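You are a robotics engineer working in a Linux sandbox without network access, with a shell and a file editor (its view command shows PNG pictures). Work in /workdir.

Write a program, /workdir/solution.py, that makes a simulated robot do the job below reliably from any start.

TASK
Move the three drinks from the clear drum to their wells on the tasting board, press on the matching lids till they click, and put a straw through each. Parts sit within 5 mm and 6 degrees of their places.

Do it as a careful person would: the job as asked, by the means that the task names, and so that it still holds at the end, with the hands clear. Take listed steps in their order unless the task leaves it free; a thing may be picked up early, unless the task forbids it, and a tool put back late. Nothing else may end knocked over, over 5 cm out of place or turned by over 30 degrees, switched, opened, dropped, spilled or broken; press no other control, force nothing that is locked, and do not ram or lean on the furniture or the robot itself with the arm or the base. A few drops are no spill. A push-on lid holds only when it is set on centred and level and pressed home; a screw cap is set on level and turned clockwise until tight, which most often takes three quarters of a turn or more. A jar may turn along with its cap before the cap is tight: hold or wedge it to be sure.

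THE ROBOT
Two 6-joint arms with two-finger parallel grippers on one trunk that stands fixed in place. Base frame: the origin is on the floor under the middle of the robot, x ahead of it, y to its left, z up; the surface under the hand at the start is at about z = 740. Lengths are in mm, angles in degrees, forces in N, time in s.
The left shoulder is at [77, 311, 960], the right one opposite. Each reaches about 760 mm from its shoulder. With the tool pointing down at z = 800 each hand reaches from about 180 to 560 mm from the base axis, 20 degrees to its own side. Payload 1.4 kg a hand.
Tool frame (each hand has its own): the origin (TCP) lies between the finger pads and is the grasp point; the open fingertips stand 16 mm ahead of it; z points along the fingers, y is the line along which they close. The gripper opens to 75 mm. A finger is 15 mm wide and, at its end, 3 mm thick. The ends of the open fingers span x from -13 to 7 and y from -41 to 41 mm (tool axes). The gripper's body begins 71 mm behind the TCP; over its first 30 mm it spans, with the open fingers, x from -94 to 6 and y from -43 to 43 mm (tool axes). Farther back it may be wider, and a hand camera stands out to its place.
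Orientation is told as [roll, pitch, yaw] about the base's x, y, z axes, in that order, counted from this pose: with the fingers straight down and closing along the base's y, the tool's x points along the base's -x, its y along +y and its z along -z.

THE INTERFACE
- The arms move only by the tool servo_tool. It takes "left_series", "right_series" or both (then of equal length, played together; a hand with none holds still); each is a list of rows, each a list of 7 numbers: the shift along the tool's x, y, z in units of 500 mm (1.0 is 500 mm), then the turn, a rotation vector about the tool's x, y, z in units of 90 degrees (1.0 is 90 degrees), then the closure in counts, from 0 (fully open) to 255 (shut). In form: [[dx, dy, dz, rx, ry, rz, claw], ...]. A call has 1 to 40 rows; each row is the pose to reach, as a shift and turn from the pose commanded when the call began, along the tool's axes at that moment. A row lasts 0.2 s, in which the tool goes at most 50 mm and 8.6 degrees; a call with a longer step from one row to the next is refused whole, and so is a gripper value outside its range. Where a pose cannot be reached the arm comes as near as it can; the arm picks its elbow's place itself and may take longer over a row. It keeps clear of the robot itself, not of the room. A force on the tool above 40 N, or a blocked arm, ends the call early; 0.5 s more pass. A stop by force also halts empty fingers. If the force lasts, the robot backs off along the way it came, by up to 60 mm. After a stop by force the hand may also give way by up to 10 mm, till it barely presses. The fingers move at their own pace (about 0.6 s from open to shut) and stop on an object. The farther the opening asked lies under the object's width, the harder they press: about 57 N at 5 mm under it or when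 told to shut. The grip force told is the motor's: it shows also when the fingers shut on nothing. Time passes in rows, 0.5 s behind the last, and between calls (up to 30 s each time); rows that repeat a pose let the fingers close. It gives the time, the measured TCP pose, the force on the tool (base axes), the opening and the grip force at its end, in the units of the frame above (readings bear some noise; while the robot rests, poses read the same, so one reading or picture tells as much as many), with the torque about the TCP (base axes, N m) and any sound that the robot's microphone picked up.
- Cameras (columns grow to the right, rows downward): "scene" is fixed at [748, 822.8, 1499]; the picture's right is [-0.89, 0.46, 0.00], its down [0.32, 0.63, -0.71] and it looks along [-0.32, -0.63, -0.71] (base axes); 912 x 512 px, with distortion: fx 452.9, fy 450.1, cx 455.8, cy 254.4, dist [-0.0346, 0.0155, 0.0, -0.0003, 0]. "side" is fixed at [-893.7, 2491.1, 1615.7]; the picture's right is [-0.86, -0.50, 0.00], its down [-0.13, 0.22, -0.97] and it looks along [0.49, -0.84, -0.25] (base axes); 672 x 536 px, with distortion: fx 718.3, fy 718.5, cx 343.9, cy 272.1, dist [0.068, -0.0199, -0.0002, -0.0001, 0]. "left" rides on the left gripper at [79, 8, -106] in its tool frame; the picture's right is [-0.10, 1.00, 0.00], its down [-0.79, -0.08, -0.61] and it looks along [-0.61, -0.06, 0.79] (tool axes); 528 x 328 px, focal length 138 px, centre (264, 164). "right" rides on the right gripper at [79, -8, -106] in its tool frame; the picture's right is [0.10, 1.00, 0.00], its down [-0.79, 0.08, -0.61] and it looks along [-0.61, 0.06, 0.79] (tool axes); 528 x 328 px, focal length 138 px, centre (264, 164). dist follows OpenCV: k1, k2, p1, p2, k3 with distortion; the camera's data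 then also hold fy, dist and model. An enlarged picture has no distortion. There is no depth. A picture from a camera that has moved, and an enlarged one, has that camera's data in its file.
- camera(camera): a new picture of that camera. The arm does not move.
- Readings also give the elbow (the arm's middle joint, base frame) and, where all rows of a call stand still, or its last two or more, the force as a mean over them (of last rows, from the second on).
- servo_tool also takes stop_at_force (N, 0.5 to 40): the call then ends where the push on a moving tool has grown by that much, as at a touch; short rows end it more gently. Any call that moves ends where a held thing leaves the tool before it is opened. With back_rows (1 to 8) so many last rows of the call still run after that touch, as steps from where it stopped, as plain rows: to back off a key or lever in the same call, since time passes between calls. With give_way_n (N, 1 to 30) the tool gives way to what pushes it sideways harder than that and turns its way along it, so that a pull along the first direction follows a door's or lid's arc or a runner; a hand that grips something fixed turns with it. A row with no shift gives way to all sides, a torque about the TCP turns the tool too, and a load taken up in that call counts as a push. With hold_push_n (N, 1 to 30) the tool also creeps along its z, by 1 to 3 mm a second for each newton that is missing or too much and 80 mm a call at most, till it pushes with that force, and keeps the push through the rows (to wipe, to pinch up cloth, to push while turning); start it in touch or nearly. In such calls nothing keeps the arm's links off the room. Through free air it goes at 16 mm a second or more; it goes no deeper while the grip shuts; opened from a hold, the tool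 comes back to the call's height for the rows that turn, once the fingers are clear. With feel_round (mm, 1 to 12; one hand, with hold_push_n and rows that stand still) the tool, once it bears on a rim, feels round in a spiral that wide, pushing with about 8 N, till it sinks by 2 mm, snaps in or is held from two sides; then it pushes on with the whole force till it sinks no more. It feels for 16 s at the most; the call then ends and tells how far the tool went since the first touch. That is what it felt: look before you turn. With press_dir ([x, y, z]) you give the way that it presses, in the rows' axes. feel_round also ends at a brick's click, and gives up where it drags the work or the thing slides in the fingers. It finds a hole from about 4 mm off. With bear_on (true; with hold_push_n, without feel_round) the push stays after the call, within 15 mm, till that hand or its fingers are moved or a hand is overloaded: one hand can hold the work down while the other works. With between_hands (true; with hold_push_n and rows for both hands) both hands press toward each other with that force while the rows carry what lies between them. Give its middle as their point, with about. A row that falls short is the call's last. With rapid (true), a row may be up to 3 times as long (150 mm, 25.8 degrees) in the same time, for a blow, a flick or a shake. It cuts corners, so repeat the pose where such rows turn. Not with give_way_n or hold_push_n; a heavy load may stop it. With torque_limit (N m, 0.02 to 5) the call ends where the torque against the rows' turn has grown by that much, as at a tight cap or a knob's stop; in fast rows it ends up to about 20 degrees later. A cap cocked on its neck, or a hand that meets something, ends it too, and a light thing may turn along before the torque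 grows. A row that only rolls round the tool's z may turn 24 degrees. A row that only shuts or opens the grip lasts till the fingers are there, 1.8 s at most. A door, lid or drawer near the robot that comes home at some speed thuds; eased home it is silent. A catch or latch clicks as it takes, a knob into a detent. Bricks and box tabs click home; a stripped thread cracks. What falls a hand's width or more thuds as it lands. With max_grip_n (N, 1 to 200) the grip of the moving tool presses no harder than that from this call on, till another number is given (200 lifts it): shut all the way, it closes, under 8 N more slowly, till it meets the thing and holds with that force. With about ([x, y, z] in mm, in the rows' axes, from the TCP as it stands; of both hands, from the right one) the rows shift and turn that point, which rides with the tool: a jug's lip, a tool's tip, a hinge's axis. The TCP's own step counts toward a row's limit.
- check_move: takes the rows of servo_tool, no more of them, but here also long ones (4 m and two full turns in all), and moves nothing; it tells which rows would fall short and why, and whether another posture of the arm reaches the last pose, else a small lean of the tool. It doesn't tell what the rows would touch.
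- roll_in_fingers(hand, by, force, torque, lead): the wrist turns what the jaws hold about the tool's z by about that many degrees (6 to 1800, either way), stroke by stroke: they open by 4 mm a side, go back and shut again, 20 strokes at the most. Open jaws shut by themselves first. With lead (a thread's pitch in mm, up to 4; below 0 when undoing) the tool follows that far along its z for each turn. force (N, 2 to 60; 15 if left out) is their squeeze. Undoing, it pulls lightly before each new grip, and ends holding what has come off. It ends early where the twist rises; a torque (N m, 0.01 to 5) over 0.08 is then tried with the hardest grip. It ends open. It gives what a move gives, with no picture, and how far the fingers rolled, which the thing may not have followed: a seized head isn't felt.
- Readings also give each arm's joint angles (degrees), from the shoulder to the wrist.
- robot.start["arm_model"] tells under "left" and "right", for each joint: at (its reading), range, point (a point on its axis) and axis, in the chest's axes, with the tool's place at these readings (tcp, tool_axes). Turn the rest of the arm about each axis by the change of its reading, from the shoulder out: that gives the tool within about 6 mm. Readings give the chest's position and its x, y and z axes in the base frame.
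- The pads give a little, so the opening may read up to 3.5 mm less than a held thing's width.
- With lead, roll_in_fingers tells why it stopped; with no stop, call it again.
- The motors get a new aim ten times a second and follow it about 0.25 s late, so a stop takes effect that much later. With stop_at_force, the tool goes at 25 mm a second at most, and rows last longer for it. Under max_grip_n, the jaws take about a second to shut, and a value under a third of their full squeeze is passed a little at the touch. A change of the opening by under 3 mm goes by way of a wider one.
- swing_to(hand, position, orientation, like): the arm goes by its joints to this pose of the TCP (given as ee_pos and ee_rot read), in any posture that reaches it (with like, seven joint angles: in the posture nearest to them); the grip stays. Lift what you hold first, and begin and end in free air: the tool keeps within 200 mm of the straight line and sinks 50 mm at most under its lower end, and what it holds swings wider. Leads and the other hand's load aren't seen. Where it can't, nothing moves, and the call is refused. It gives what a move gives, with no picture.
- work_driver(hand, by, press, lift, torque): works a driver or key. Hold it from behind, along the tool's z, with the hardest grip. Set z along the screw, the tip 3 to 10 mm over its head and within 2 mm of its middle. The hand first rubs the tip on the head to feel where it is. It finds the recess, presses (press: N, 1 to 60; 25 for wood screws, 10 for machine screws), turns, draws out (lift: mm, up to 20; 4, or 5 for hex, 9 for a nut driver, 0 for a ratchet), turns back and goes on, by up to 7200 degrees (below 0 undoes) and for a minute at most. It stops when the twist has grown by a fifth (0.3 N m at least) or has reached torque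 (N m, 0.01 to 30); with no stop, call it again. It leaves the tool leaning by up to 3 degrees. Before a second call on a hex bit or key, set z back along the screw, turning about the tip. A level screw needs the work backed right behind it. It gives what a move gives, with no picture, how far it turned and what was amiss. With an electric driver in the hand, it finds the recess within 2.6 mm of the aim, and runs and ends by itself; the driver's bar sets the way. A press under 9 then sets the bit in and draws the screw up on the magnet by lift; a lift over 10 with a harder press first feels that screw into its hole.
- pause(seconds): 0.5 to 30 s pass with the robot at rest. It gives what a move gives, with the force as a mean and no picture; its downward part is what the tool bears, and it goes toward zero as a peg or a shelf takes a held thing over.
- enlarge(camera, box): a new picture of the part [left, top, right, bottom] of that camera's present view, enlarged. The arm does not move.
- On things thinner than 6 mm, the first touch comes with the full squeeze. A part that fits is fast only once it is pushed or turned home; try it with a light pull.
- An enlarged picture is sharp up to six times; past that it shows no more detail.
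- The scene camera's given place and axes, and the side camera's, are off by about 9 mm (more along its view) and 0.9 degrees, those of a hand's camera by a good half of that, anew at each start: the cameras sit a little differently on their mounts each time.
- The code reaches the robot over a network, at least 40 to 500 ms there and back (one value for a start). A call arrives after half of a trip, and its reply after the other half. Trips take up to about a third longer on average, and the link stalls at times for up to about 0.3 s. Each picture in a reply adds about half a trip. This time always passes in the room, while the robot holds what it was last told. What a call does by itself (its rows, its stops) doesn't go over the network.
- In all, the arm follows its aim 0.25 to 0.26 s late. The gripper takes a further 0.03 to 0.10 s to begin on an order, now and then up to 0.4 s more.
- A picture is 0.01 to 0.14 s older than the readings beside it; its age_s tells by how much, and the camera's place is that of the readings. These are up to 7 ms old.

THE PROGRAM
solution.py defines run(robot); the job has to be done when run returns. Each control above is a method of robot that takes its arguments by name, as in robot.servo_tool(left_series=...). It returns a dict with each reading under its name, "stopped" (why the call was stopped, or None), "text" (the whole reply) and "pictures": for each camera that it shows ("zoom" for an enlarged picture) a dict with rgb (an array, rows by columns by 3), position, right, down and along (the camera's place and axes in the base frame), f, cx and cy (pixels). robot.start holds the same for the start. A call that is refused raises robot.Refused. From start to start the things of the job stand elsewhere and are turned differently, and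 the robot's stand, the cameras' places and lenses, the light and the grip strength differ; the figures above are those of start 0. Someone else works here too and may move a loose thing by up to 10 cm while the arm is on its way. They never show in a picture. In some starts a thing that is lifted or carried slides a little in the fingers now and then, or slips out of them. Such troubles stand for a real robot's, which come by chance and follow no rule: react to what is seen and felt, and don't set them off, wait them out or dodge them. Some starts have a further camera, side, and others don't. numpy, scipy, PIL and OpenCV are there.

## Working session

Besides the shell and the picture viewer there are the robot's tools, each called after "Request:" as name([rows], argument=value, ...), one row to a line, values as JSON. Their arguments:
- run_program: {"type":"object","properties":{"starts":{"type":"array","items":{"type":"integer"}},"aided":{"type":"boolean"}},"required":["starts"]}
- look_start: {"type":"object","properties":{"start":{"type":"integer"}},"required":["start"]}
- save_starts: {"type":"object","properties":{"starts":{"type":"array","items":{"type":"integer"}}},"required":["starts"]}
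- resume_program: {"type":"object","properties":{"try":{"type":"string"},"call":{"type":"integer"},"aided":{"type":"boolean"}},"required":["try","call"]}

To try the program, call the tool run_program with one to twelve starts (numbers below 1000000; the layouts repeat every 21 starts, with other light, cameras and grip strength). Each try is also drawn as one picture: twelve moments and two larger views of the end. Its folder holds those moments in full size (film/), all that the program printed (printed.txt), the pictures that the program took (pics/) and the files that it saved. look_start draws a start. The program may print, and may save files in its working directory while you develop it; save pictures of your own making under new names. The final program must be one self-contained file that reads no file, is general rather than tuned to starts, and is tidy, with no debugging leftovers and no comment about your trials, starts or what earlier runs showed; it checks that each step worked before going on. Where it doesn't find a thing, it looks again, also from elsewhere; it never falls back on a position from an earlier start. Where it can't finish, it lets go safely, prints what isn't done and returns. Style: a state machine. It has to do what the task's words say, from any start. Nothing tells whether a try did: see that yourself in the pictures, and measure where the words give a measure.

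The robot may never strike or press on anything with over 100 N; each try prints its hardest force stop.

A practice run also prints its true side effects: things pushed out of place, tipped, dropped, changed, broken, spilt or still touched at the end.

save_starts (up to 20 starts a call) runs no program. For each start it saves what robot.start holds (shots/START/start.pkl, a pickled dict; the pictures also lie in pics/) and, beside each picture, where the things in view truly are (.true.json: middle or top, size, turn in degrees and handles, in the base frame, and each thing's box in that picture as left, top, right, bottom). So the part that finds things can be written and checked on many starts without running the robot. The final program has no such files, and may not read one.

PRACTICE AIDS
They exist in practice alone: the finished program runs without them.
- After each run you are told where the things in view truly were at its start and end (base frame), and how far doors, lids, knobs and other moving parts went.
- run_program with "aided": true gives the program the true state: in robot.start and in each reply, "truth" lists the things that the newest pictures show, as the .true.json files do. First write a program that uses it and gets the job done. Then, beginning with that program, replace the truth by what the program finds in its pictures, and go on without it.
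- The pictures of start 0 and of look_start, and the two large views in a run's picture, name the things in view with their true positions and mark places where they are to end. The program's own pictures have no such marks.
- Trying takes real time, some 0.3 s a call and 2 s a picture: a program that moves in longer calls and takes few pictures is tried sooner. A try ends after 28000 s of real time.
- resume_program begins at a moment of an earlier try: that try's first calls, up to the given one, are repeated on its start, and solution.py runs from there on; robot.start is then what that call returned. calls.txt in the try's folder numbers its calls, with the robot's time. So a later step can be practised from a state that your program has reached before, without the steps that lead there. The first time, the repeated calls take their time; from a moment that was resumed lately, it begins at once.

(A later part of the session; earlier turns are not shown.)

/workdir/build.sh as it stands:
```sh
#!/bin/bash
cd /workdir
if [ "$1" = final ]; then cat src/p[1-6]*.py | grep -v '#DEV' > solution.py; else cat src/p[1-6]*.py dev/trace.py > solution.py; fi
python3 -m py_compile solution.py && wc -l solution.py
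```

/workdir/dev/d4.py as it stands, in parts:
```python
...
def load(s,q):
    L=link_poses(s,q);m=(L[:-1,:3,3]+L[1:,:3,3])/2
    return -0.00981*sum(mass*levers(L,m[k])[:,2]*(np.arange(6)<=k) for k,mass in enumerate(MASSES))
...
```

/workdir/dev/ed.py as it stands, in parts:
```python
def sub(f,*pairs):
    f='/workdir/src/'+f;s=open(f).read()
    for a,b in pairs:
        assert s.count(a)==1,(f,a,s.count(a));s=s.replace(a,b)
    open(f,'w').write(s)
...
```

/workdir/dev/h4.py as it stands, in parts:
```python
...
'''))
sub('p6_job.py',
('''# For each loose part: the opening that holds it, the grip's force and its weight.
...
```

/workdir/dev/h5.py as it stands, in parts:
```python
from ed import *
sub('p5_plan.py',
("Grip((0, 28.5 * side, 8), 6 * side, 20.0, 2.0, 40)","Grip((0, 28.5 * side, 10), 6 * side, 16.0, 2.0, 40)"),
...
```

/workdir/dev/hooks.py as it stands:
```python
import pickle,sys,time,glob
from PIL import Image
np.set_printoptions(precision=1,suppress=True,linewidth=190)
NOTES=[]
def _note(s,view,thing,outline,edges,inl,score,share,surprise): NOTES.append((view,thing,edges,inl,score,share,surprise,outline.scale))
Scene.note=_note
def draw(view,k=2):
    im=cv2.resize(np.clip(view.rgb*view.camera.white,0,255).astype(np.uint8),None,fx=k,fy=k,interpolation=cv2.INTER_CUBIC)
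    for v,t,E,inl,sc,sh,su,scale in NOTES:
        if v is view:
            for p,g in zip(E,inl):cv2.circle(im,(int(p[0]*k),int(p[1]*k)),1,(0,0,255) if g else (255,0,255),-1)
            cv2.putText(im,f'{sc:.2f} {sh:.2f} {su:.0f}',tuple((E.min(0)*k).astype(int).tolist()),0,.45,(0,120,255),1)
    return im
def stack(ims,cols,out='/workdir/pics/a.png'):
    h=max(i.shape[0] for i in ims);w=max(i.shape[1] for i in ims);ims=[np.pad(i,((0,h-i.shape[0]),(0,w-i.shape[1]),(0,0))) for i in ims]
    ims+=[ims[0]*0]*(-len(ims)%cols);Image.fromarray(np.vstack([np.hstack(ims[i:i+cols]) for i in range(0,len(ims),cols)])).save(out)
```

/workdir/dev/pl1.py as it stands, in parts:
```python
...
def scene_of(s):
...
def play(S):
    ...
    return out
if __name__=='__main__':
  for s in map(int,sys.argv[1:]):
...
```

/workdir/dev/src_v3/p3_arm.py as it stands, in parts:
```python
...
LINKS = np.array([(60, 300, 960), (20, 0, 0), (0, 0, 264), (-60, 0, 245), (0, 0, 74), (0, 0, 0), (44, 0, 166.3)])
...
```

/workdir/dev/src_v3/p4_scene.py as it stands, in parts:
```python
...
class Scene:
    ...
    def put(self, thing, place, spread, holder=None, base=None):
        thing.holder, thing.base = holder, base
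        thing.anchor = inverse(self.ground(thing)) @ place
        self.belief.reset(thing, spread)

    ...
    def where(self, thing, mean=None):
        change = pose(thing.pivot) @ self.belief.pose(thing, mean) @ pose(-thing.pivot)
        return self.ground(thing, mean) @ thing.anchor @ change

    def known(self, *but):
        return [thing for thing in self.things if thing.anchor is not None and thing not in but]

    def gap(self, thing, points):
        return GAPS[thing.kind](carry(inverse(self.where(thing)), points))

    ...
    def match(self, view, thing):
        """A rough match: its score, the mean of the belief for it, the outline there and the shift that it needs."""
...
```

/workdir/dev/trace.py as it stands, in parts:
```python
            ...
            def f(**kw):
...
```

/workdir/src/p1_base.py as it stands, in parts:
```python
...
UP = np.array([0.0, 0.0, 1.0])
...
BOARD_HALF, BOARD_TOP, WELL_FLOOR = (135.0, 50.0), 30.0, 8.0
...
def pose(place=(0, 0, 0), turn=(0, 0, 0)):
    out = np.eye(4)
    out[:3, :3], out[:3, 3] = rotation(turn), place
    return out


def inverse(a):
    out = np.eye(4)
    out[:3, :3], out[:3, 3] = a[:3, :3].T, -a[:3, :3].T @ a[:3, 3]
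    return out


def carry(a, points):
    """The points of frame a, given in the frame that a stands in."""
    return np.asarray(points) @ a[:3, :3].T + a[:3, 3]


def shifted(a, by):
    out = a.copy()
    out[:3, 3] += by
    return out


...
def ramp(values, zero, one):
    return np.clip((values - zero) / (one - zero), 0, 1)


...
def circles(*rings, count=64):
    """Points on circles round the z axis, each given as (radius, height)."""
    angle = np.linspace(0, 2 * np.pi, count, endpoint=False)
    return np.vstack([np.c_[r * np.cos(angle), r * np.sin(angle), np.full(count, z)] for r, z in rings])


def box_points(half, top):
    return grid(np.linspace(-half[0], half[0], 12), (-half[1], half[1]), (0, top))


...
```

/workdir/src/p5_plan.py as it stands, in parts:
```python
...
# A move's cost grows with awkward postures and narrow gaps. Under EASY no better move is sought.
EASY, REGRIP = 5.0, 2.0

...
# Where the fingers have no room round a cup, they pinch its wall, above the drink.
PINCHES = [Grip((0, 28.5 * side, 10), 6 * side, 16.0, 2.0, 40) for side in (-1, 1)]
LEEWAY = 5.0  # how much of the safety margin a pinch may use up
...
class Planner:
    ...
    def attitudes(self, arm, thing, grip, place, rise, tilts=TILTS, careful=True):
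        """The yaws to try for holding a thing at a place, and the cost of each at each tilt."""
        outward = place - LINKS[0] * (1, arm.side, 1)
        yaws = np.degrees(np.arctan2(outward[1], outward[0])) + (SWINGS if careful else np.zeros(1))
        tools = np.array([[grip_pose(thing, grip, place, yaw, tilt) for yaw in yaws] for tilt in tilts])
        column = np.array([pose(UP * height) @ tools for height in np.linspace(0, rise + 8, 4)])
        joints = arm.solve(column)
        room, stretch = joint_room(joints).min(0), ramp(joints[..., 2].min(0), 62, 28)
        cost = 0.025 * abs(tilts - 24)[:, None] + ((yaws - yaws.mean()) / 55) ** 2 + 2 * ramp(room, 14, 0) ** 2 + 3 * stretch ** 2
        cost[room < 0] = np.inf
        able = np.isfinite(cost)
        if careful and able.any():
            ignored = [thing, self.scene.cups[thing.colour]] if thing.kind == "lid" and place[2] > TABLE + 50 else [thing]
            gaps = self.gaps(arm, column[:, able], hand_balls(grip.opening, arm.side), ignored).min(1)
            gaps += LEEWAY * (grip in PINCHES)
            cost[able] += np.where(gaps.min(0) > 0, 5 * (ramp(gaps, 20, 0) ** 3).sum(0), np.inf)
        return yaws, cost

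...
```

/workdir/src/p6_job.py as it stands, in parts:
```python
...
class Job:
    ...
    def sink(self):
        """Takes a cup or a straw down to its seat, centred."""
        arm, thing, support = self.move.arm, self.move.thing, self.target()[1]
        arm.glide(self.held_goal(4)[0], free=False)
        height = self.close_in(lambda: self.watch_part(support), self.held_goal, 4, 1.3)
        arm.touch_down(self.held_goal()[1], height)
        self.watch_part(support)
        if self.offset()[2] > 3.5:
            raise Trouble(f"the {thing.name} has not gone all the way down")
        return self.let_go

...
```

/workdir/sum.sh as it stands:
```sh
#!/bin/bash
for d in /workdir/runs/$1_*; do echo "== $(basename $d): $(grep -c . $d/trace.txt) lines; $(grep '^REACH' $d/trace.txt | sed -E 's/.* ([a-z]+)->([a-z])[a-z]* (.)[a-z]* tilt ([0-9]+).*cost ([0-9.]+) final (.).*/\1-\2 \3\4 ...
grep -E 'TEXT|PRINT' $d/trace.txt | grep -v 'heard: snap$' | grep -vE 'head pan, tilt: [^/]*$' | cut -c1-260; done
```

Request:
run_program(starts=[38,80], aided=true)

```text
start 38: the program ran to its end; ended at 663 s after 521 calls; force stops 0; side effects: none; picture: runs/032_start38/film.png
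truly, at the start (base frame, mm): tasting board middle [550.0, -225.0, 755.0], turned -131.0 degrees; cola taster cup middle [557.0, 4.0, 783.0], turned -120.0 degrees; black steel straw middle [385.0, -364.0, 816.0], turned -135.0 degrees; orange taster cup middle [744.0, -44.0, 797.0], turned 135.0 degrees; black steel straw middle [354.0, -396.0, 816.0], turned -135.0 degrees; lime taster cup middle [701.0, 38.0, 797.0], turned -138.0 degrees; black steel straw middle [322.0, -428.0, 816.0], turned -135.0 degrees; red taster lid middle [444.0, -448.0, 750.0], turned -71.0 degrees; orange taster lid middle [452.0, -94.0, 750.0], turned 142.0 degrees; green taster lid middle [226.0, -389.0, 750.0], turned -109.0 degrees
truly, at the end (base frame, mm): tasting board middle [552.0, -229.0, 755.0], turned -130.0 degrees; cola taster cup middle [614.0, -169.0, 791.0], turned -137.0 degrees; black steel straw middle [558.0, -235.0, 822.0], turned -116.0 degrees; orange taster cup middle [558.0, -235.0, 791.0], turned 124.0 degrees; black steel straw middle [616.0, -169.0, 822.0], turned -90.0 degrees; lime taster cup middle [503.0, -300.0, 791.0], turned -169.0 degrees; black steel straw middle [503.0, -300.0, 822.0], turned -108.0 degrees; red taster lid middle [614.0, -169.0, 839.0], turned -75.0 degrees; orange taster lid middle [558.0, -235.0, 839.0], turned 122.0 degrees; green taster lid middle [503.0, -300.0, 839.0], turned -23.0 degrees
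check: the lime cup does not sit as it should
Done: three drinks in their wells, with lids and straws.

start 80: the program ran to its end; ended at 566 s after 467 calls; force stops 0; side effects: none; picture: runs/032_start80/film.png
truly, at the start (base frame, mm): tasting board middle [550.0, -225.0, 755.0], turned -131.0 degrees; cola taster cup middle [557.0, 4.0, 783.0], turned -120.0 degrees; black steel straw middle [385.0, -364.0, 816.0], turned -135.0 degrees; orange taster cup middle [744.0, -44.0, 797.0], turned 135.0 degrees; black steel straw middle [354.0, -396.0, 816.0], turned -135.0 degrees; lime taster cup middle [701.0, 38.0, 797.0], turned -138.0 degrees; black steel straw middle [322.0, -428.0, 816.0], turned -135.0 degrees; red taster lid middle [444.0, -448.0, 750.0], turned -71.0 degrees; orange taster lid middle [452.0, -94.0, 750.0], turned 142.0 degrees; green taster lid middle [226.0, -389.0, 750.0], turned -109.0 degrees
truly, at the end (base frame, mm): tasting board middle [550.0, -225.0, 755.0], turned -131.0 degrees; cola taster cup middle [612.0, -166.0, 791.0], turned -138.0 degrees; black steel straw middle [499.0, -295.0, 822.0], turned -123.0 degrees; orange taster cup middle [557.0, -230.0, 791.0], turned 120.0 degrees; black steel straw middle [557.0, -229.0, 822.0], turned -107.0 degrees; lime taster cup middle [500.0, -296.0, 791.0], turned -170.0 degrees; black steel straw middle [613.0, -166.0, 822.0], turned -94.0 degrees; red taster lid middle [612.0, -166.0, 839.0], turned -74.0 degrees; orange taster lid middle [557.0, -230.0, 839.0], turned 121.0 degrees; green taster lid middle [500.0, -296.0, 839.0], turned -24.0 degrees
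Done: three drinks in their wells, with lids and straws.
```

```bash
cd /workdir && ./sum.sh 032; for s in 38 80; do echo; sed -n '/REACH.*orange cup/,/^CHECK orange/p' runs/032_start$s/trace.txt | sed -E 's/board True [^|]*\|//' | cut -c1-130 | head -62; done
```

```text
== 032_start38: 548 lines; cr r36 0.6|cg l72 2.9|cg r24 0.0|co r66 8.4|lr r36 2.3|lo r24 1.3|lg r12 3.3|sr r48 1.3|so r30 0.6|sg r24 0.0|
PRINT check: the lime cup does not sit as it should
PRINT Done: three drinks in their wells, with lids and straws.
== 032_start80: 494 lines; cr r36 0.6|cg l72 2.9|co r66 9.0|lr r36 2.2|lo r24 1.3|lg r6 3.7|sr r42 1.3|so r30 0.6|sg r24 0.0|
PRINT Done: three drinks in their wells, with lids and straws.

REACH call 204 t 255.0 orange cup->orange right tilt 66.0 yaws 20 7 cost 8.4 final True
  205 reset_aim  grip-part [-493.4 -266.8  201.3] w 75.0
  206 grip 16.0 grip-part [-493.5 -267.   201.5] w 15.5
  207 travel right [718.4 -29.5 880.9] grip-part [-1.2 -1.8 39.7] w 15.5
  209 look right:  (1 ok)
  209 look scene: board False 0.84 0.54 1 n46 (3 ok)
  210 look left:  (3 ok)
   peak board [ 540.9 -236.7  740. ] 228 0.9
     seen [None, True, None]
GRASP call 210 t 271.1 
  211 look right: orange cup True 0.28 0.69 4 n113 err[-6.7 -7.5  0.1] tilt 0.2/0 
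  212 glide  grip-part [ 0.2 -1.  28.2] w 15.5
  213 look right: orange cup True 0.37 0.75 1 n114 err[-6.7 -7.6  0.1] tilt 0.2/0 
  214 glide  grip-part [ 1.2 -1.5  2.2] w 15.5
  215 look right: orange cup True 0.36 0.81 5 n114 err[-6.6 -7.8  0.1] tilt 0.2/0 
  215 poise True grip-part [ 1.  -0.4  1.8] w 15.5
  216 grip 0 grip-part [ 1.5 -1.3  2.3] w 5.3
  217 glide  part-target [190.  188.6  57. ] lean 0.7 w 5.4
  218 look right: orange cup True 0.69 0.94 4 n114 err[-5.8 -8.8  1. ] tilt 1.6/2 
BRING call 218 t 282.6 
  219 travel right [ 541.  -215.2  884.4] part-target [ 1.6  0.2 47.5] lean 0.3 w 5.2
  221 look right:  (1 ok)
  221 look scene:  (3 ok)
  222 look left:  (3 ok)
ENTER call 222 t 289.1 
   SLID? 223 orange cup 0.00 -> 0.90
  223 look right:  orange cup True 0.59 0.69 52 n114 err[-5.1 -7.6 -0. ] tilt 2.9/4 
  224 look scene:  orange cup True 0.50 0.94 15 n81 err[-7.5 -7.3  0.6] tilt 3.2/4 
  232 poise False part-target [ 4.1  1.3 32.3] lean 1.2 w 5.2
  233 look right:  orange cup True 0.76 0.96 2 n113 err[-7.1 -6.5  0.7] tilt 1.4/2 
  234 look scene:  orange cup True 0.51 0.93 2 n81 err[-7.7 -6.4  1. ] tilt 1.7/2 
  235 poise False part-target [ 4.2  1.2 31.8] lean 1.6 w 5.2
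  236 look right:  orange cup True 0.77 0.96 1 n113 err[-7.4 -7.4  0.2] tilt 1.6/2 
  237 look scene:  orange cup True 0.52 0.91 1 n81 err[-7.6 -7.3  0.2] tilt 1.7/2 
  237 poise True part-target [ 4.2  1.3 31.9] lean 1.7 w 5.2
  238 lower  part-target [-2.7 -0.6 13.7] lean 1.4 w 5.2
  239 look right:  orange cup True 0.74 0.96 1 n113 err[-7.6 -6.8  1. ] tilt 1.4/2 
  240 look scene:  orange cup True 0.44 0.93 0 n81 err[-7.8 -6.7  1. ] tilt 1.4/2 
SINK call 240 t 306.1 
  241 glide  part-target [-0.  -0.3  3.9] lean 0.1 w 5.2
  242 look right:  orange cup True 0.71 0.89 1 n113 err[-7.8 -7.   0.8] tilt 0.2/1 
  246 poise False part-target [2.1 0.7 5.5] lean 0.5 w 5.2
  247 look right:  orange cup True 0.72 0.89 1 n113 err[-6.9 -6.2  0.6] tilt 0.5/0 
  247 poise True part-target [2.5 0.3 5.2] lean 0.5 w 5.2
  248 lower  part-target [ 0.4 -0.1  0.3] lean 0.3 w 5.2
  249 look right:  orange cup True 0.69 0.89 0 n113 err[-7.1 -6.5  0.9] tilt 0.3/1 
LET_GO call 249 t 316.1 
  250 grip 16.0 grip-part [ 3.5 -1.3  5.4] w 16.2
  251 glide  grip-part [ 4.5 -1.3 53.1] w 16.2
CHECK call 251 t 320.6 
  252 look right:  orange cup True 0.36 0.63 0 n113 err[-5.6 -7.  -0.5] tilt 0.1/0 
  253 travel right [ 240.4 -289.8 1051.4] grip-part [-308.2  -76.3  208.6] w 16.2
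  254 look scene:  orange cup True 0.39 0.83 10 n103 err[-7.6 -7.2  0.6] tilt 0.2/0 
CHECK orange cup [-0.4 -0.9  0.2] 0.2

REACH call 137 t 161.7 orange cup->orange right tilt 66.0 yaws 20 7 cost 9.0 final True
  138 reset_aim  grip-part [-491.3 -270.3  203.7] w 75.0
  139 grip 16.0 grip-part [-491.2 -270.3  203.7] w 16.2
  141 reset_aim  grip-part [ 1.5  0.2 47.6] w 16.2
  141 travel right [718.  -27.9 888.8] grip-part [ 1.5  0.2 47.6] w 16.2
  143 look right: orange cup False 0.21 0.46 0 n113 (0 ok)
  143 look scene:  (3 ok)
  144 look left:  (3 ok)
GRASP call 144 t 177.6 
  145 look right: orange cup True 0.22 0.46 0 n113 err[-9.2 -7.9  0.1] tilt 0.1/0 
  146 glide  grip-part [ 1.8 -0.7 37.8] w 16.2
  147 look right: orange cup True 0.29 0.64 2 n113 err[-9.2 -8.   0.1] tilt 0.1/0 
  148 glide  grip-part [ 0.4 -1.   0.7] w 16.2
  149 look right: orange cup True 0.31 0.70 0 n113 err[-9.2 -8.1  0.1] tilt 0.1/0 
  149 poise True grip-part [ 0.3 -0.7  0.8] w 16.2
  150 grip 0 grip-part [0.5 0.2 2.4] w 5.7
  151 glide  part-target [190.3 187.2  59.1] lean 0.7 w 5.7
  152 look right: orange cup True 0.66 0.89 6 n113 err[-9.5 -6.5  0.9] tilt 2.6/3 
BRING call 152 t 188.2 
  153 travel right [ 535.9 -212.5  882.8] part-target [ 0.5 -0.2 46.3] lean 0.3 w 5.7
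  155 look right:  (1 ok)
  155 look scene:  (3 ok)
  156 look left:  (3 ok)
ENTER call 156 t 195.7 
  157 look right:  orange cup True 0.80 0.98 3 n112 err[-8.5 -7.3 -1. ] tilt 0.4/1 
  158 look scene:  orange cup True 0.46 0.92 10 n83 err[-10.8  -7.3  -0.3] tilt 0.8/1 
  161 poise False part-target [ 4.2  0.6 31.2] lean 1.0 w 5.7
  162 look right:  orange cup True 0.78 0.95 2 n112 err[-9.4 -6.9 -0.4] tilt 1.2/1 
  163 look scene:  orange cup True 0.46 0.94 4 n83 err[-10.   -6.8  -0.2] tilt 1.3/1 
  163 poise True part-target [ 4.5  1.7 31.1] lean 1.3 w 5.7
  164 lower  part-target [-1.7 -0.2 14.9] lean 0.9 w 5.7
  165 look right:  orange cup True 0.80 0.98 2 n112 err[-9.3 -7.   0.3] tilt 0.8/1 
  166 look scene:  orange cup True 0.39 0.86 2 n83 err[-10.6  -6.9   0.5] tilt 0.9/1 
SINK call 166 t 203.8 
  167 glide  part-target [-0.5  0.4  5.6] lean 0.2 w 5.7
  168 look right:  orange cup True 0.77 0.99 1 n113 err[-9.7 -7.5  0.2] tilt 0.2/1 
  171 poise False part-target [2.2 0.9 6.5] lean 0.6 w 5.7
  172 look right:  orange cup True 0.76 0.98 2 n113 err[-9.6 -6.5 -0.2] tilt 0.9/1 
  172 poise True part-target [2.7 0.3 6. ] lean 0.9 w 5.7
  173 lower  part-target [ 0.6 -0.8  0.9] lean 0.5 w 5.4
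  174 lower  part-target [ 1.7 -1.5  0.5] lean 0.6 w 5.4
  175 look right:  orange cup True 0.75 0.97 1 n113 err[-8.9 -7.3  0.6] tilt 0.8/1 
LET_GO call 175 t 213.9 
  176 grip 16.0 grip-part [ 2.2 -2.5  2.9] w 15.6
  177 glide  grip-part [ 2.3 -2.3 47.8] w 15.6
CHECK call 177 t 218.3 
  178 look right:  orange cup True 0.37 0.65 0 n113 err[-8.6 -7.4 -0.8] tilt 0.2/0 
  179 travel right [ 239.4 -290.2 1049.9] grip-part [-304.9  -81.4  207.5] w 15.6
  180 look scene:  orange cup True 0.36 0.82 7 n100 err[-9.9 -7.7  0. ] tilt 0.3/0 
CHECK orange cup [0.8 0.2 0.2] 0.3
```

```bash
cd /workdir && sed -n '/REACH.*lime cup/,/REACH.*orange cup/p' runs/032_start38/trace.txt | cut -c1-190 | head -60
```

```text
REACH call 70 t 95.7 lime cup->green left tilt 72.0 yaws -23 -54 cost 2.9 final True
  71 reset_aim  grip-part [-452.2  253.6  204. ] w 75.0
  72 travel left [686.5  38.6 873.2] grip-part [-1.2  2.8 34.1] w 75.0
  74 look left: board False 0.64 0.35 6 n46 (2 ok)
  74 look scene:  (6 ok)
  75 look right:  (5 ok)
GRASP call 75 t 104.1 
  76 look left: lime cup True 0.80 0.89 14 n114 err[-6.8 -5.7  0.1] tilt 0.1/0 
  77 glide  grip-part [-0.5  1.6 31.1] w 75.0
  78 look left: lime cup True 0.99 0.97 4 n113 err[-6.7 -5.9  0.1] tilt 0.1/0 
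  79 glide  grip-part [ 1.7 -0.1  2.9] w 75.0
  80 look left: lime cup True 1.00 0.98 0 n113 err[-6.7 -5.8  0.1] tilt 0.1/0 
  80 poise True grip-part [ 1.6 -0.3  2.9] w 75.0
  81 grip 0 grip-part [ 1.5 -0.2  3.5] w 55.2
  82 glide  part-target [205.7 331.9  57.3] lean 1.0 w 55.1
  83 look left: lime cup True 1.00 0.98 0 n114 err[-5.6 -5.2  0.6] tilt 1.1/1 
BRING call 83 t 115.6 
  84 travel left [ 489.3 -294.1  882.5] part-target [ 1.5  0.1 46.7] lean 0.5 w 55.1
  86 look left:  (3 ok)
  86 look scene:  (3 ok)
  87 look right: board False 0.38 0.44 3 n201 (4 ok)
ENTER call 87 t 122.4 
  88 look left: board True 0.70 0.93 0 n122 err[-6.9 -6.7 -0.1] tilt 0.2/0 | lime cup True 0.96 0.96 0 n114 err[-7.1 -6.8  0.6] tilt 0.3/0 
  89 look scene: board True 0.86 0.85 0 n267 err[-6.8 -6.7 -0.1] tilt 0.2/0 | lime cup True 0.84 0.97 3 n37 err[-7.7 -6.3  0.6] tilt 0.2/0 
  90 poise False part-target [ 1.2 -2.5 32.7] lean 0.8 w 55.1
  91 look left: board True 0.72 0.90 2 n144 err[-6.7 -6.6 -0.1] tilt 0.2/0 | lime cup True 0.97 0.89 0 n114 err[-7.5 -6.8  0.5] tilt 1.0/1 
  92 look scene: board True 0.86 0.84 0 n263 err[-6.7 -6.6 -0.1] tilt 0.2/0 | lime cup True 0.82 0.85 1 n41 err[-7.9 -6.6  0.5] tilt 0.8/1 
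  92 poise True part-target [ 0.7 -2.6 32.5] lean 0.8 w 55.1
  93 lower  part-target [-1.5  0.2 18.7] lean 0.3 w 55.1
  94 lower  part-target [-2.7  1.5 12.4] lean 0.8 w 55.1
  95 look left: board True 0.52 0.70 6 n206 err[-6.8 -6.5 -0.1] tilt 0.2/0 | lime cup True 0.98 0.96 1 n114 err[-6.8 -6.6  0.9] tilt 0.6/1 
  96 look scene: board True 0.86 0.81 0 n260 err[-6.7 -6.5 -0.1] tilt 0.2/0 | lime cup True 0.75 0.87 1 n38 err[-7.1 -6.4 -0.1] tilt 0.7/1 
SINK call 96 t 131.0 
  97 glide  part-target [-1.3  0.4  1.5] lean 0.4 w 55.1
  98 look left: board True 0.47 0.60 9 n209 err[-7.  -6.6 -0.1] tilt 0.2/0 | lime cup True 0.99 0.95 0 n114 err[-6.8 -7.1  0.7] tilt 0.4/0 
  107 poise False part-target [ 5.6 -6.6 17.2] lean 2.4 w 55.1
  108 look left: board True 0.55 0.75 25 n198 err[-7.8 -5.1 -0.1] tilt 0.2/0 | lime cup True 0.98 0.92 0 n114 err[-8.8 -5.2  0.4] tilt 2.3/2 
  117 poise False part-target [ 5.6 -7.6 17. ] lean 2.5 w 55.1
  118 look left: board True 0.56 0.73 28 n199 err[-8.6 -3.6 -0.1] tilt 0.2/0 | lime cup True 0.97 0.91 0 n114 err[-10.4  -4.4   0.3] tilt 2.3/2 
  125 poise False part-target [ 1.6 -2.2  4.6] lean 0.4 w 55.2
  126 look left: board True 0.43 0.57 16 n211 err[-8.2 -3.9 -0.1] tilt 0.2/0 | lime cup True 0.98 0.93 0 n114 err[-10.4  -4.4  -0. ] tilt 0.5/0 
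  126 poise True part-target [-0.6 -1.9  4. ] lean 0.5 w 55.2
  127 lower  part-target [-0.4 -2.4  0.5] lean 0.5 w 55.1
  128 lower  part-target [ 0.7 -4.1  0.9] lean 0.9 w 55.1
  129 look left: board True 0.39 0.53 3 n210 err[-8.3 -5.  -0.1] tilt 0.2/0 | lime cup True 0.98 0.94 0 n114 err[-10.1  -4.    0.6] tilt 0.8/0 
LET_GO call 129 t 179.6 
  130 grip 75.0 grip-part [ 0.2 -0.8  3.2] w 75.0
  131 glide  grip-part [ 0.6 -1.5 51.2] w 75.0
CHECK call 131 t 184.1 
  132 look left: board True 0.77 0.91 5 n54 err[-8.3 -5.2 -0.2] tilt 0.2/0 | lime cup True 0.63 0.59 25 n114 err[-8.8 -6.4 -3.3] tilt 6.3/0 
  133 travel left [ 239.2  290.  1047.5] grip-part [-251.9  601.4  211.1] w 75.0
  134 look scene: board True 0.62 0.43 34 n260 err[-7.4 -6.1 -0.2] tilt 0.2/0 | lime cup True 0.71 0.63 23 n115 err[-9.3 -6.7 -2.3] tilt 5.3/0 
CHECK lime cup [ 0.5 -4.7 -2.3] 5.3
PRINT check: the lime cup does not sit as it should
   trouble pics 135 136
RECOVER call 136 t 191.8 
  137 grip 75.0 grip-part [-251.5  601.   209.6] w 75.0
SURVEY call 137 t 193.8 
  141 travel left [ 371.   129.9 1056.7]  w 75.0
  143 travel left [ 239.2  289.9 1050.3]  w 75.0
```

```bash
cd /workdir && cat > dev/st.py <<'EOF'
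import sys,glob,pickle,re,numpy as np,collections
rows=[]
for n in sys.argv[1:]:
  for d in glob.glob(f'/workdir/runs/{n}_*'):
    st,REC=pickle.load(open(d+'/rec.pkl','rb'));L=[l.split() for l in open(d+'/trace.txt') if re.match(r'[A-Z_]+ call',l)]
    for a,b in zip(L,L[1:]):
        if a[0]=='REACH':
            s=' '.join(a);kind=re.search(r'(\w+)->',s)[1];side=re.search(r'->\w+ (\w+)',s)[1];tilt=float(re.search(r'tilt (\S+)',s)[1])
        if a[0] in('GRASP','ENTER','SINK'):
            R=[r for k,kw,r in REC[int(a[2]):int(b[2])] if k=='servo_tool']
            if R: rows.append((a[0],kind,R[len(R)//2][side+'_joint angles'][3],len(R),b[0]=='RECOVER',d[14:],a[2],tilt))
for ph in('GRASP','ENTER','SINK'):
    print(ph)
    for lo,hi in((0,40),(40,46),(46,52),(52,60),(60,75),(75,100),(100,180)):
        x=[r for r in rows if r[0]==ph and lo<=r[2]<hi]
        if x: print('  ',lo,hi,len(x),'mean %.1f max %d'%(np.mean([r[3] for r in x]),max(r[3] for r in x)),'fail',sum(r[4] for r in x))
for r in rows:
    if r[4] or r[3]>18: print(r)
EOF
python3 dev/st.py 025 026 027 028 029 032
```

```text
GRASP
   0 40 3 mean 6.7 max 12 fail 0
   40 46 3 mean 9.3 max 10 fail 0
   46 52 7 mean 6.1 max 10 fail 0
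   52 60 19 mean 8.7 max 24 fail 0
   60 75 108 mean 5.8 max 22 fail 0
   75 100 54 mean 6.1 max 17 fail 0
   100 180 254 mean 6.1 max 17 fail 0
ENTER
   0 40 2 mean 9.0 max 13 fail 1
   40 46 5 mean 7.0 max 11 fail 0
   46 52 2 mean 12.0 max 21 fail 0
   52 60 30 mean 6.4 max 14 fail 0
   60 75 172 mean 5.9 max 20 fail 3
   75 100 99 mean 5.1 max 20 fail 3
   100 180 126 mean 4.8 max 14 fail 0
SINK
   40 46 1 mean 3.0 max 3 fail 0
   46 52 2 mean 16.0 max 28 fail 0
   52 60 6 mean 5.0 max 15 fail 0
   60 75 46 mean 5.5 max 19 fail 0
   75 100 129 mean 5.7 max 16 fail 0
   100 180 102 mean 5.8 max 17 fail 0
('ENTER', 'lid', 65.8, 20, True, '025_start55', '248', 24.0)
('ENTER', 'lid', 27.2, 13, True, '025_start55', '286', 24.0)
('SINK', 'straw', 72.9, 19, False, '025_start55', '505', 66.0)
('ENTER', 'lid', 61.4, 13, True, '025_start3', '239', 30.0)
('ENTER', 'cup', 60.2, 7, True, '026_start60', '32', 24.0)
('ENTER', 'cup', 49.9, 21, False, '026_start59', '74', 72.0)
('GRASP', 'lid', 56.8, 24, False, '026_start67', '150', 48.0)
('ENTER', 'straw', 87.3, 20, False, '027_start234567', '298', 48.0)
('ENTER', 'straw', 83.6, 10, True, '027_start123456', '302', 48.0)
('ENTER', 'straw', 85.5, 8, True, '027_start123456', '327', 48.0)
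('ENTER', 'straw', 69.8, 19, False, '028_start123456', '478', 36.0)
('GRASP', 'straw', 68.3, 22, False, '029_start2105', '318', 42.0)
('ENTER', 'cup', 79.8, 6, True, '029_start2102', '116', 24.0)
('SINK', 'cup', 46.1, 28, False, '032_start38', '96', 72.0)
```

```bash
cd /workdir/dev && cat > h6.py <<'EOF'
from ed import *
sub('p5_plan.py',
("6 * side, 16.0, 2.0, 40)","6 * side, 18.0, 5.5, 40)"),
("ramp(joints[..., 2].min(0), 62, 28)","ramp(joints[..., 2].min(0), 60, 38)"),
("3 * stretch ** 2","5 * stretch ** 2"),
("EASY, REGRIP = 5.0, 2.0","EASY, REGRIP = 4.0, 1.5"))
sub('p6_job.py',("self.held_goal, 4, 1.3)","self.held_goal, 4, 2.2)"))
EOF
python3 h6.py && cd .. && ./build.sh && cat > dev/lay.py <<'EOF'
from pl1 import *
np.set_printoptions(precision=0,suppress=True,linewidth=200)
for s in range(21):
    S=scene_of(s);B=S.where(S.block);I=inverse(B);f=lambda t:tuple((I@S.where(t))[:2,3].round().astype(int).tolist());a=lambda M:int(np.degrees(np.arctan2(M[1,0],M[0,0])))
    print(s,B[:2,3],a(B),'bd',f(S.board),a(I@S.where(S.board)),'c',*map(f,S.cups.values()),'l',*map(f,S.lids.values()),'lf',f(S.leaflet),a(I@S.where(S.leaflet)))
EOF
cd dev && python3 lay.py
```

```text
1672 solution.py
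0 [ 480. -130.] -90 bd (-306, 28) -88 c (-357, -171) (-709, 41) (-535, -45) l (110, -10) (-85, -66) (20, -117) lf (-234, 192) 90
1 [480. -80.] -90 bd (-319, -18) -74 c (-574, 34) (-468, -162) (-617, -85) l (-22, 193) (-90, -81) (26, -104) lf (-317, 186) 87
2 [ 530. -130.] -90 bd (-265, 12) -166 c (-558, -55) (-421, -136) (-544, -185) l (-44, -111) (-187, -142) (128, 0) lf (-293, 191) 90
3 [ 354. -396.] -135 bd (-237, 77) 177 c (-635, -59) (-436, -177) (-344, -150) l (45, -69) (-98, -59) (157, -20) lf (-377, 207) 83
4 [ 530. -130.] -90 bd (-294, -74) -19 c (-627, -102) (-561, 8) (-368, 93) l (84, -56) (101, -149) (-14, -95) lf (-341, 201) 89
5 [ 480. -130.] -90 bd (-269, -35) -108 c (-591, -183) (-615, -93) (-536, 5) l (234, -15) (-111, -125) (92, -153) lf (-304, 195) 86
6 [ 530. -180.] -90 bd (-230, -30) -65 c (-554, 7) (-553, -123) (-455, -181) l (68, 65) (-39, -120) (70, -101) lf (-307, 196) 87
7 [ 430. -180.] -90 bd (-219, -11) 5 c (-590, -44) (-722, -14) (-411, -113) l (130, -104) (-221, -158) (-10, 98) lf (-307, 114) 87
8 [480. -80.] -90 bd (-222, -20) 74 c (-427, -145) (-625, -7) (-399, 93) l (245, -7) (-74, -113) (38, -114) lf (-352, 212) 92
9 [ 480. -180.] -90 bd (-308, -38) -117 c (-481, -67) (-478, 91) (-494, -168) l (162, -72) (48, 88) (-135, 57) lf (-310, 168) 93
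10 [ 380. -180.] -90 bd (-211, -10) -91 c (-428, -169) (-472, 97) (-629, -43) l (188, -83) (-50, -101) (-2, 71) lf (-316, 192) 91
11 [ 480. -130.] -90 bd (-190, -43) -98 c (-498, -69) (-710, 37) (-362, -109) l (111, -119) (138, 45) (-15, 115) lf (-337, 156) 100
12 [ 480. -130.] -90 bd (-295, -45) -79 c (-464, -151) (-615, 21) (-520, -40) l (-154, -133) (-44, -148) (-163, 105) lf (-277, 188) 90
13 [ 530. -180.] -90 bd (-371, 30) 78 c (-405, -161) (-649, -59) (-628, -174) l (-164, 35) (116, -80) (-204, -76) lf (-332, 215) 90
14 [ 480. -130.] -90 bd (-313, -8) 90 c (-425, -113) (-580, 46) (-432, 78) l (-10, 82) (-154, 66) (-198, -53) lf (-320, 192) 93
15 [ 380. -180.] -90 bd (-247, -26) 180 c (-392, -139) (-528, 4) (-582, -79) l (-136, -138) (-33, 90) (132, -24) lf (-338, 107) 78
16 [ 380. -230.] -90 bd (-342, -67) -78 c (-484, -22) (-602, 45) (-546, -125) l (115, -97) (-199, 11) (-120, -135) lf (-297, 144) 84
17 [ 354. -396.] -135 bd (-260, 18) 4 c (-426, -139) (-525, 27) (-552, -62) l (-27, 100) (-283, -144) (86, -95) lf (-266, 177) 90
18 [ 480. -180.] -90 bd (-242, 43) -28 c (-400, -122) (-571, -25) (-453, 94) l (49, 86) (-154, -170) (-34, -107) lf (-360, 209) 87
19 [ 480. -180.] -90 bd (-268, 47) 175 c (-610, -21) (-430, -139) (-576, -128) l (-27, -104) (-238, -138) (138, -48) lf (-328, 176) 86
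20 [ 480. -130.] -90 bd (-282, -4) -92 c (-415, -183) (-699, 41) (-596, -100) l (85, -82) (-43, 62) (-117, -110) lf (-204, 173) 90
```

```bash
cd /workdir/dev && cat > rl.py <<'EOF'
from pl1 import *
def random_scene(seed):
    r=np.random.default_rng(seed);S=scene_of(int(r.integers(21)));B=S.where(S.block);Z=np.zeros(6)
    for t in(S.board,*S.cups.values(),*S.lids.values()):t.anchor=None
    def place(t,xr,yr,pts,clear):
        for _ in range(5000):
            M=B@pose((r.uniform(*xr),r.uniform(*yr),0),UP*r.uniform(0,360));oth=S.known(t)
            if t.kind=='cup' and np.linalg.norm((M-S.where(S.drum))[:2,3])<86: M=shifted(M,UP*14);oth.remove(S.drum)
            if min(S.gap(o,carry(M,pts)).min()-(8 if o is S.drum or o is S.block else clear) for o in oth)>0: S.put(t,M,Z);return
        raise Exception
    place(S.board,(-375,-190),(-75,80),box_points(BOARD_HALF,30),12)
    for t in S.cups.values():place(t,(-725,-340),(-185,100),circles((30,5),(30,80),count=16),22)
    for t in S.lids.values():place(t,(-285,245),(-170,115),circles((32,3),count=16),22)
    return S
if __name__=='__main__':
  for s in range(*map(int,sys.argv[1:])):
    t0=time.time();S=random_scene(s);b=S.where(S.block)[:2,3].round();print(s,b,' | '.join(play(S)),round(time.time()-t0),flush=True)
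EOF
export OMP_NUM_THREADS=1 OPENBLAS_NUM_THREADS=1; (timeout 560 python3 rl.py 0 70 > /tmp/r1.txt 2>&1 &) ; timeout 560 python3 rl.py 70 140 > /tmp/r2.txt 2>&1; sleep 5; cat /tmp/r[12].txt | wc -l; grep -hE 'NO|P |\?|Error' /tmp/r[12].txt
```

```text
94
0 [ 354. -396.] cr R30 0.6 | co R66 2.4 | NO cup ['green'] 2
2 [ 354. -396.] cr L60 1.9 | coP R66 10.2 | NO cup ['green'] 10
3 [ 354. -396.] co* L66 3.6 | co R24 0.0 | cg* L72 5.2 | cg R24 0.0 | NO cup ['red'] 12
14 [ 354. -396.] cr R48 1.2 | cg L60 2.0 | NO cup ['orange'] 2
30 [ 530. -130.] cr L30 2.4 | co L30 0.9 | cgP L42 2.5 | lr L24 1.2 | lo L42 3.2 | lg* R30 5.4 | lg L24 1.2 | sr L48 1.2 | so L54 1.5 | sg L60 2.0 11
73 [ 354. -396.] co R60 1.8 | cr L66 2.1 | NO cup ['green'] 2
79 [ 530. -130.] cr L24 0.6 | cg L24 0.2 | coP L42 1.4 | lr R48 2.4 | lo R42 3.8 | lg L30 1.8 | sr L48 1.2 | so L54 1.5 | sg L60 2.1 9
96 [ 354. -396.] co R36 0.6 | crP R66 8.4 | NO cup ['green'] 9
114 [ 354. -396.] cr* L54 3.7 | cr R36 0.6 | co L72 3.3 | cgP R54 2.3 | lr R36 1.8 | lo R30 2.0 | lg R30 1.5 | sr R48 1.3 | so R42 0.9 | sg R42 0.9 7
117 [ 530. -130.] co L24 0.1 | cr L24 0.1 | cgP L42 2.5 | lo L24 1.2 | lr R48 2.4 | lg* R24 5.4 | lg L30 1.5 | sg L48 1.2 | so L54 1.5 | sr R60 1.8 23
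```

```bash
cd /workdir/dev && python3 - <<'EOF'
from rl import *
for s,c in((0,'green'),(2,'green'),(3,'red'),(14,'orange'),(73,'green'),(96,'green')):
    S=random_scene(s);p=S.where(S.cups[c])[:3,3];print(s,p.round(),[round(np.linalg.norm((p-LINKS[0]*(1,k,1))[:2])) for k in(1,-1)])
EOF
grep -c '354' /tmp/r1.txt /tmp/r2.txt; cd .. && ./build.sh && python3 -c "
for l in [17,10,11,12,14,15,16,19,20,3,17+21,17+42]: print(4200+l,end=', ')"
```

```text
0 [800.  60. 754.] [778, 823]
2 [808.  76. 754.] [781, 838]
3 [789.  39. 754.] [774, 804]
14 [805.  54. 754.] [784, 825]
73 [761. -17. 754.] [770, 756]
96 [915.  48. 740.] [891, 923]
/tmp/r1.txt:5
/tmp/r2.txt:3
1672 solution.py
4217, 4210, 4211, 4212, 4214, 4215, 4216, 4219, 4220, 4203, 4238, 4259, 
```

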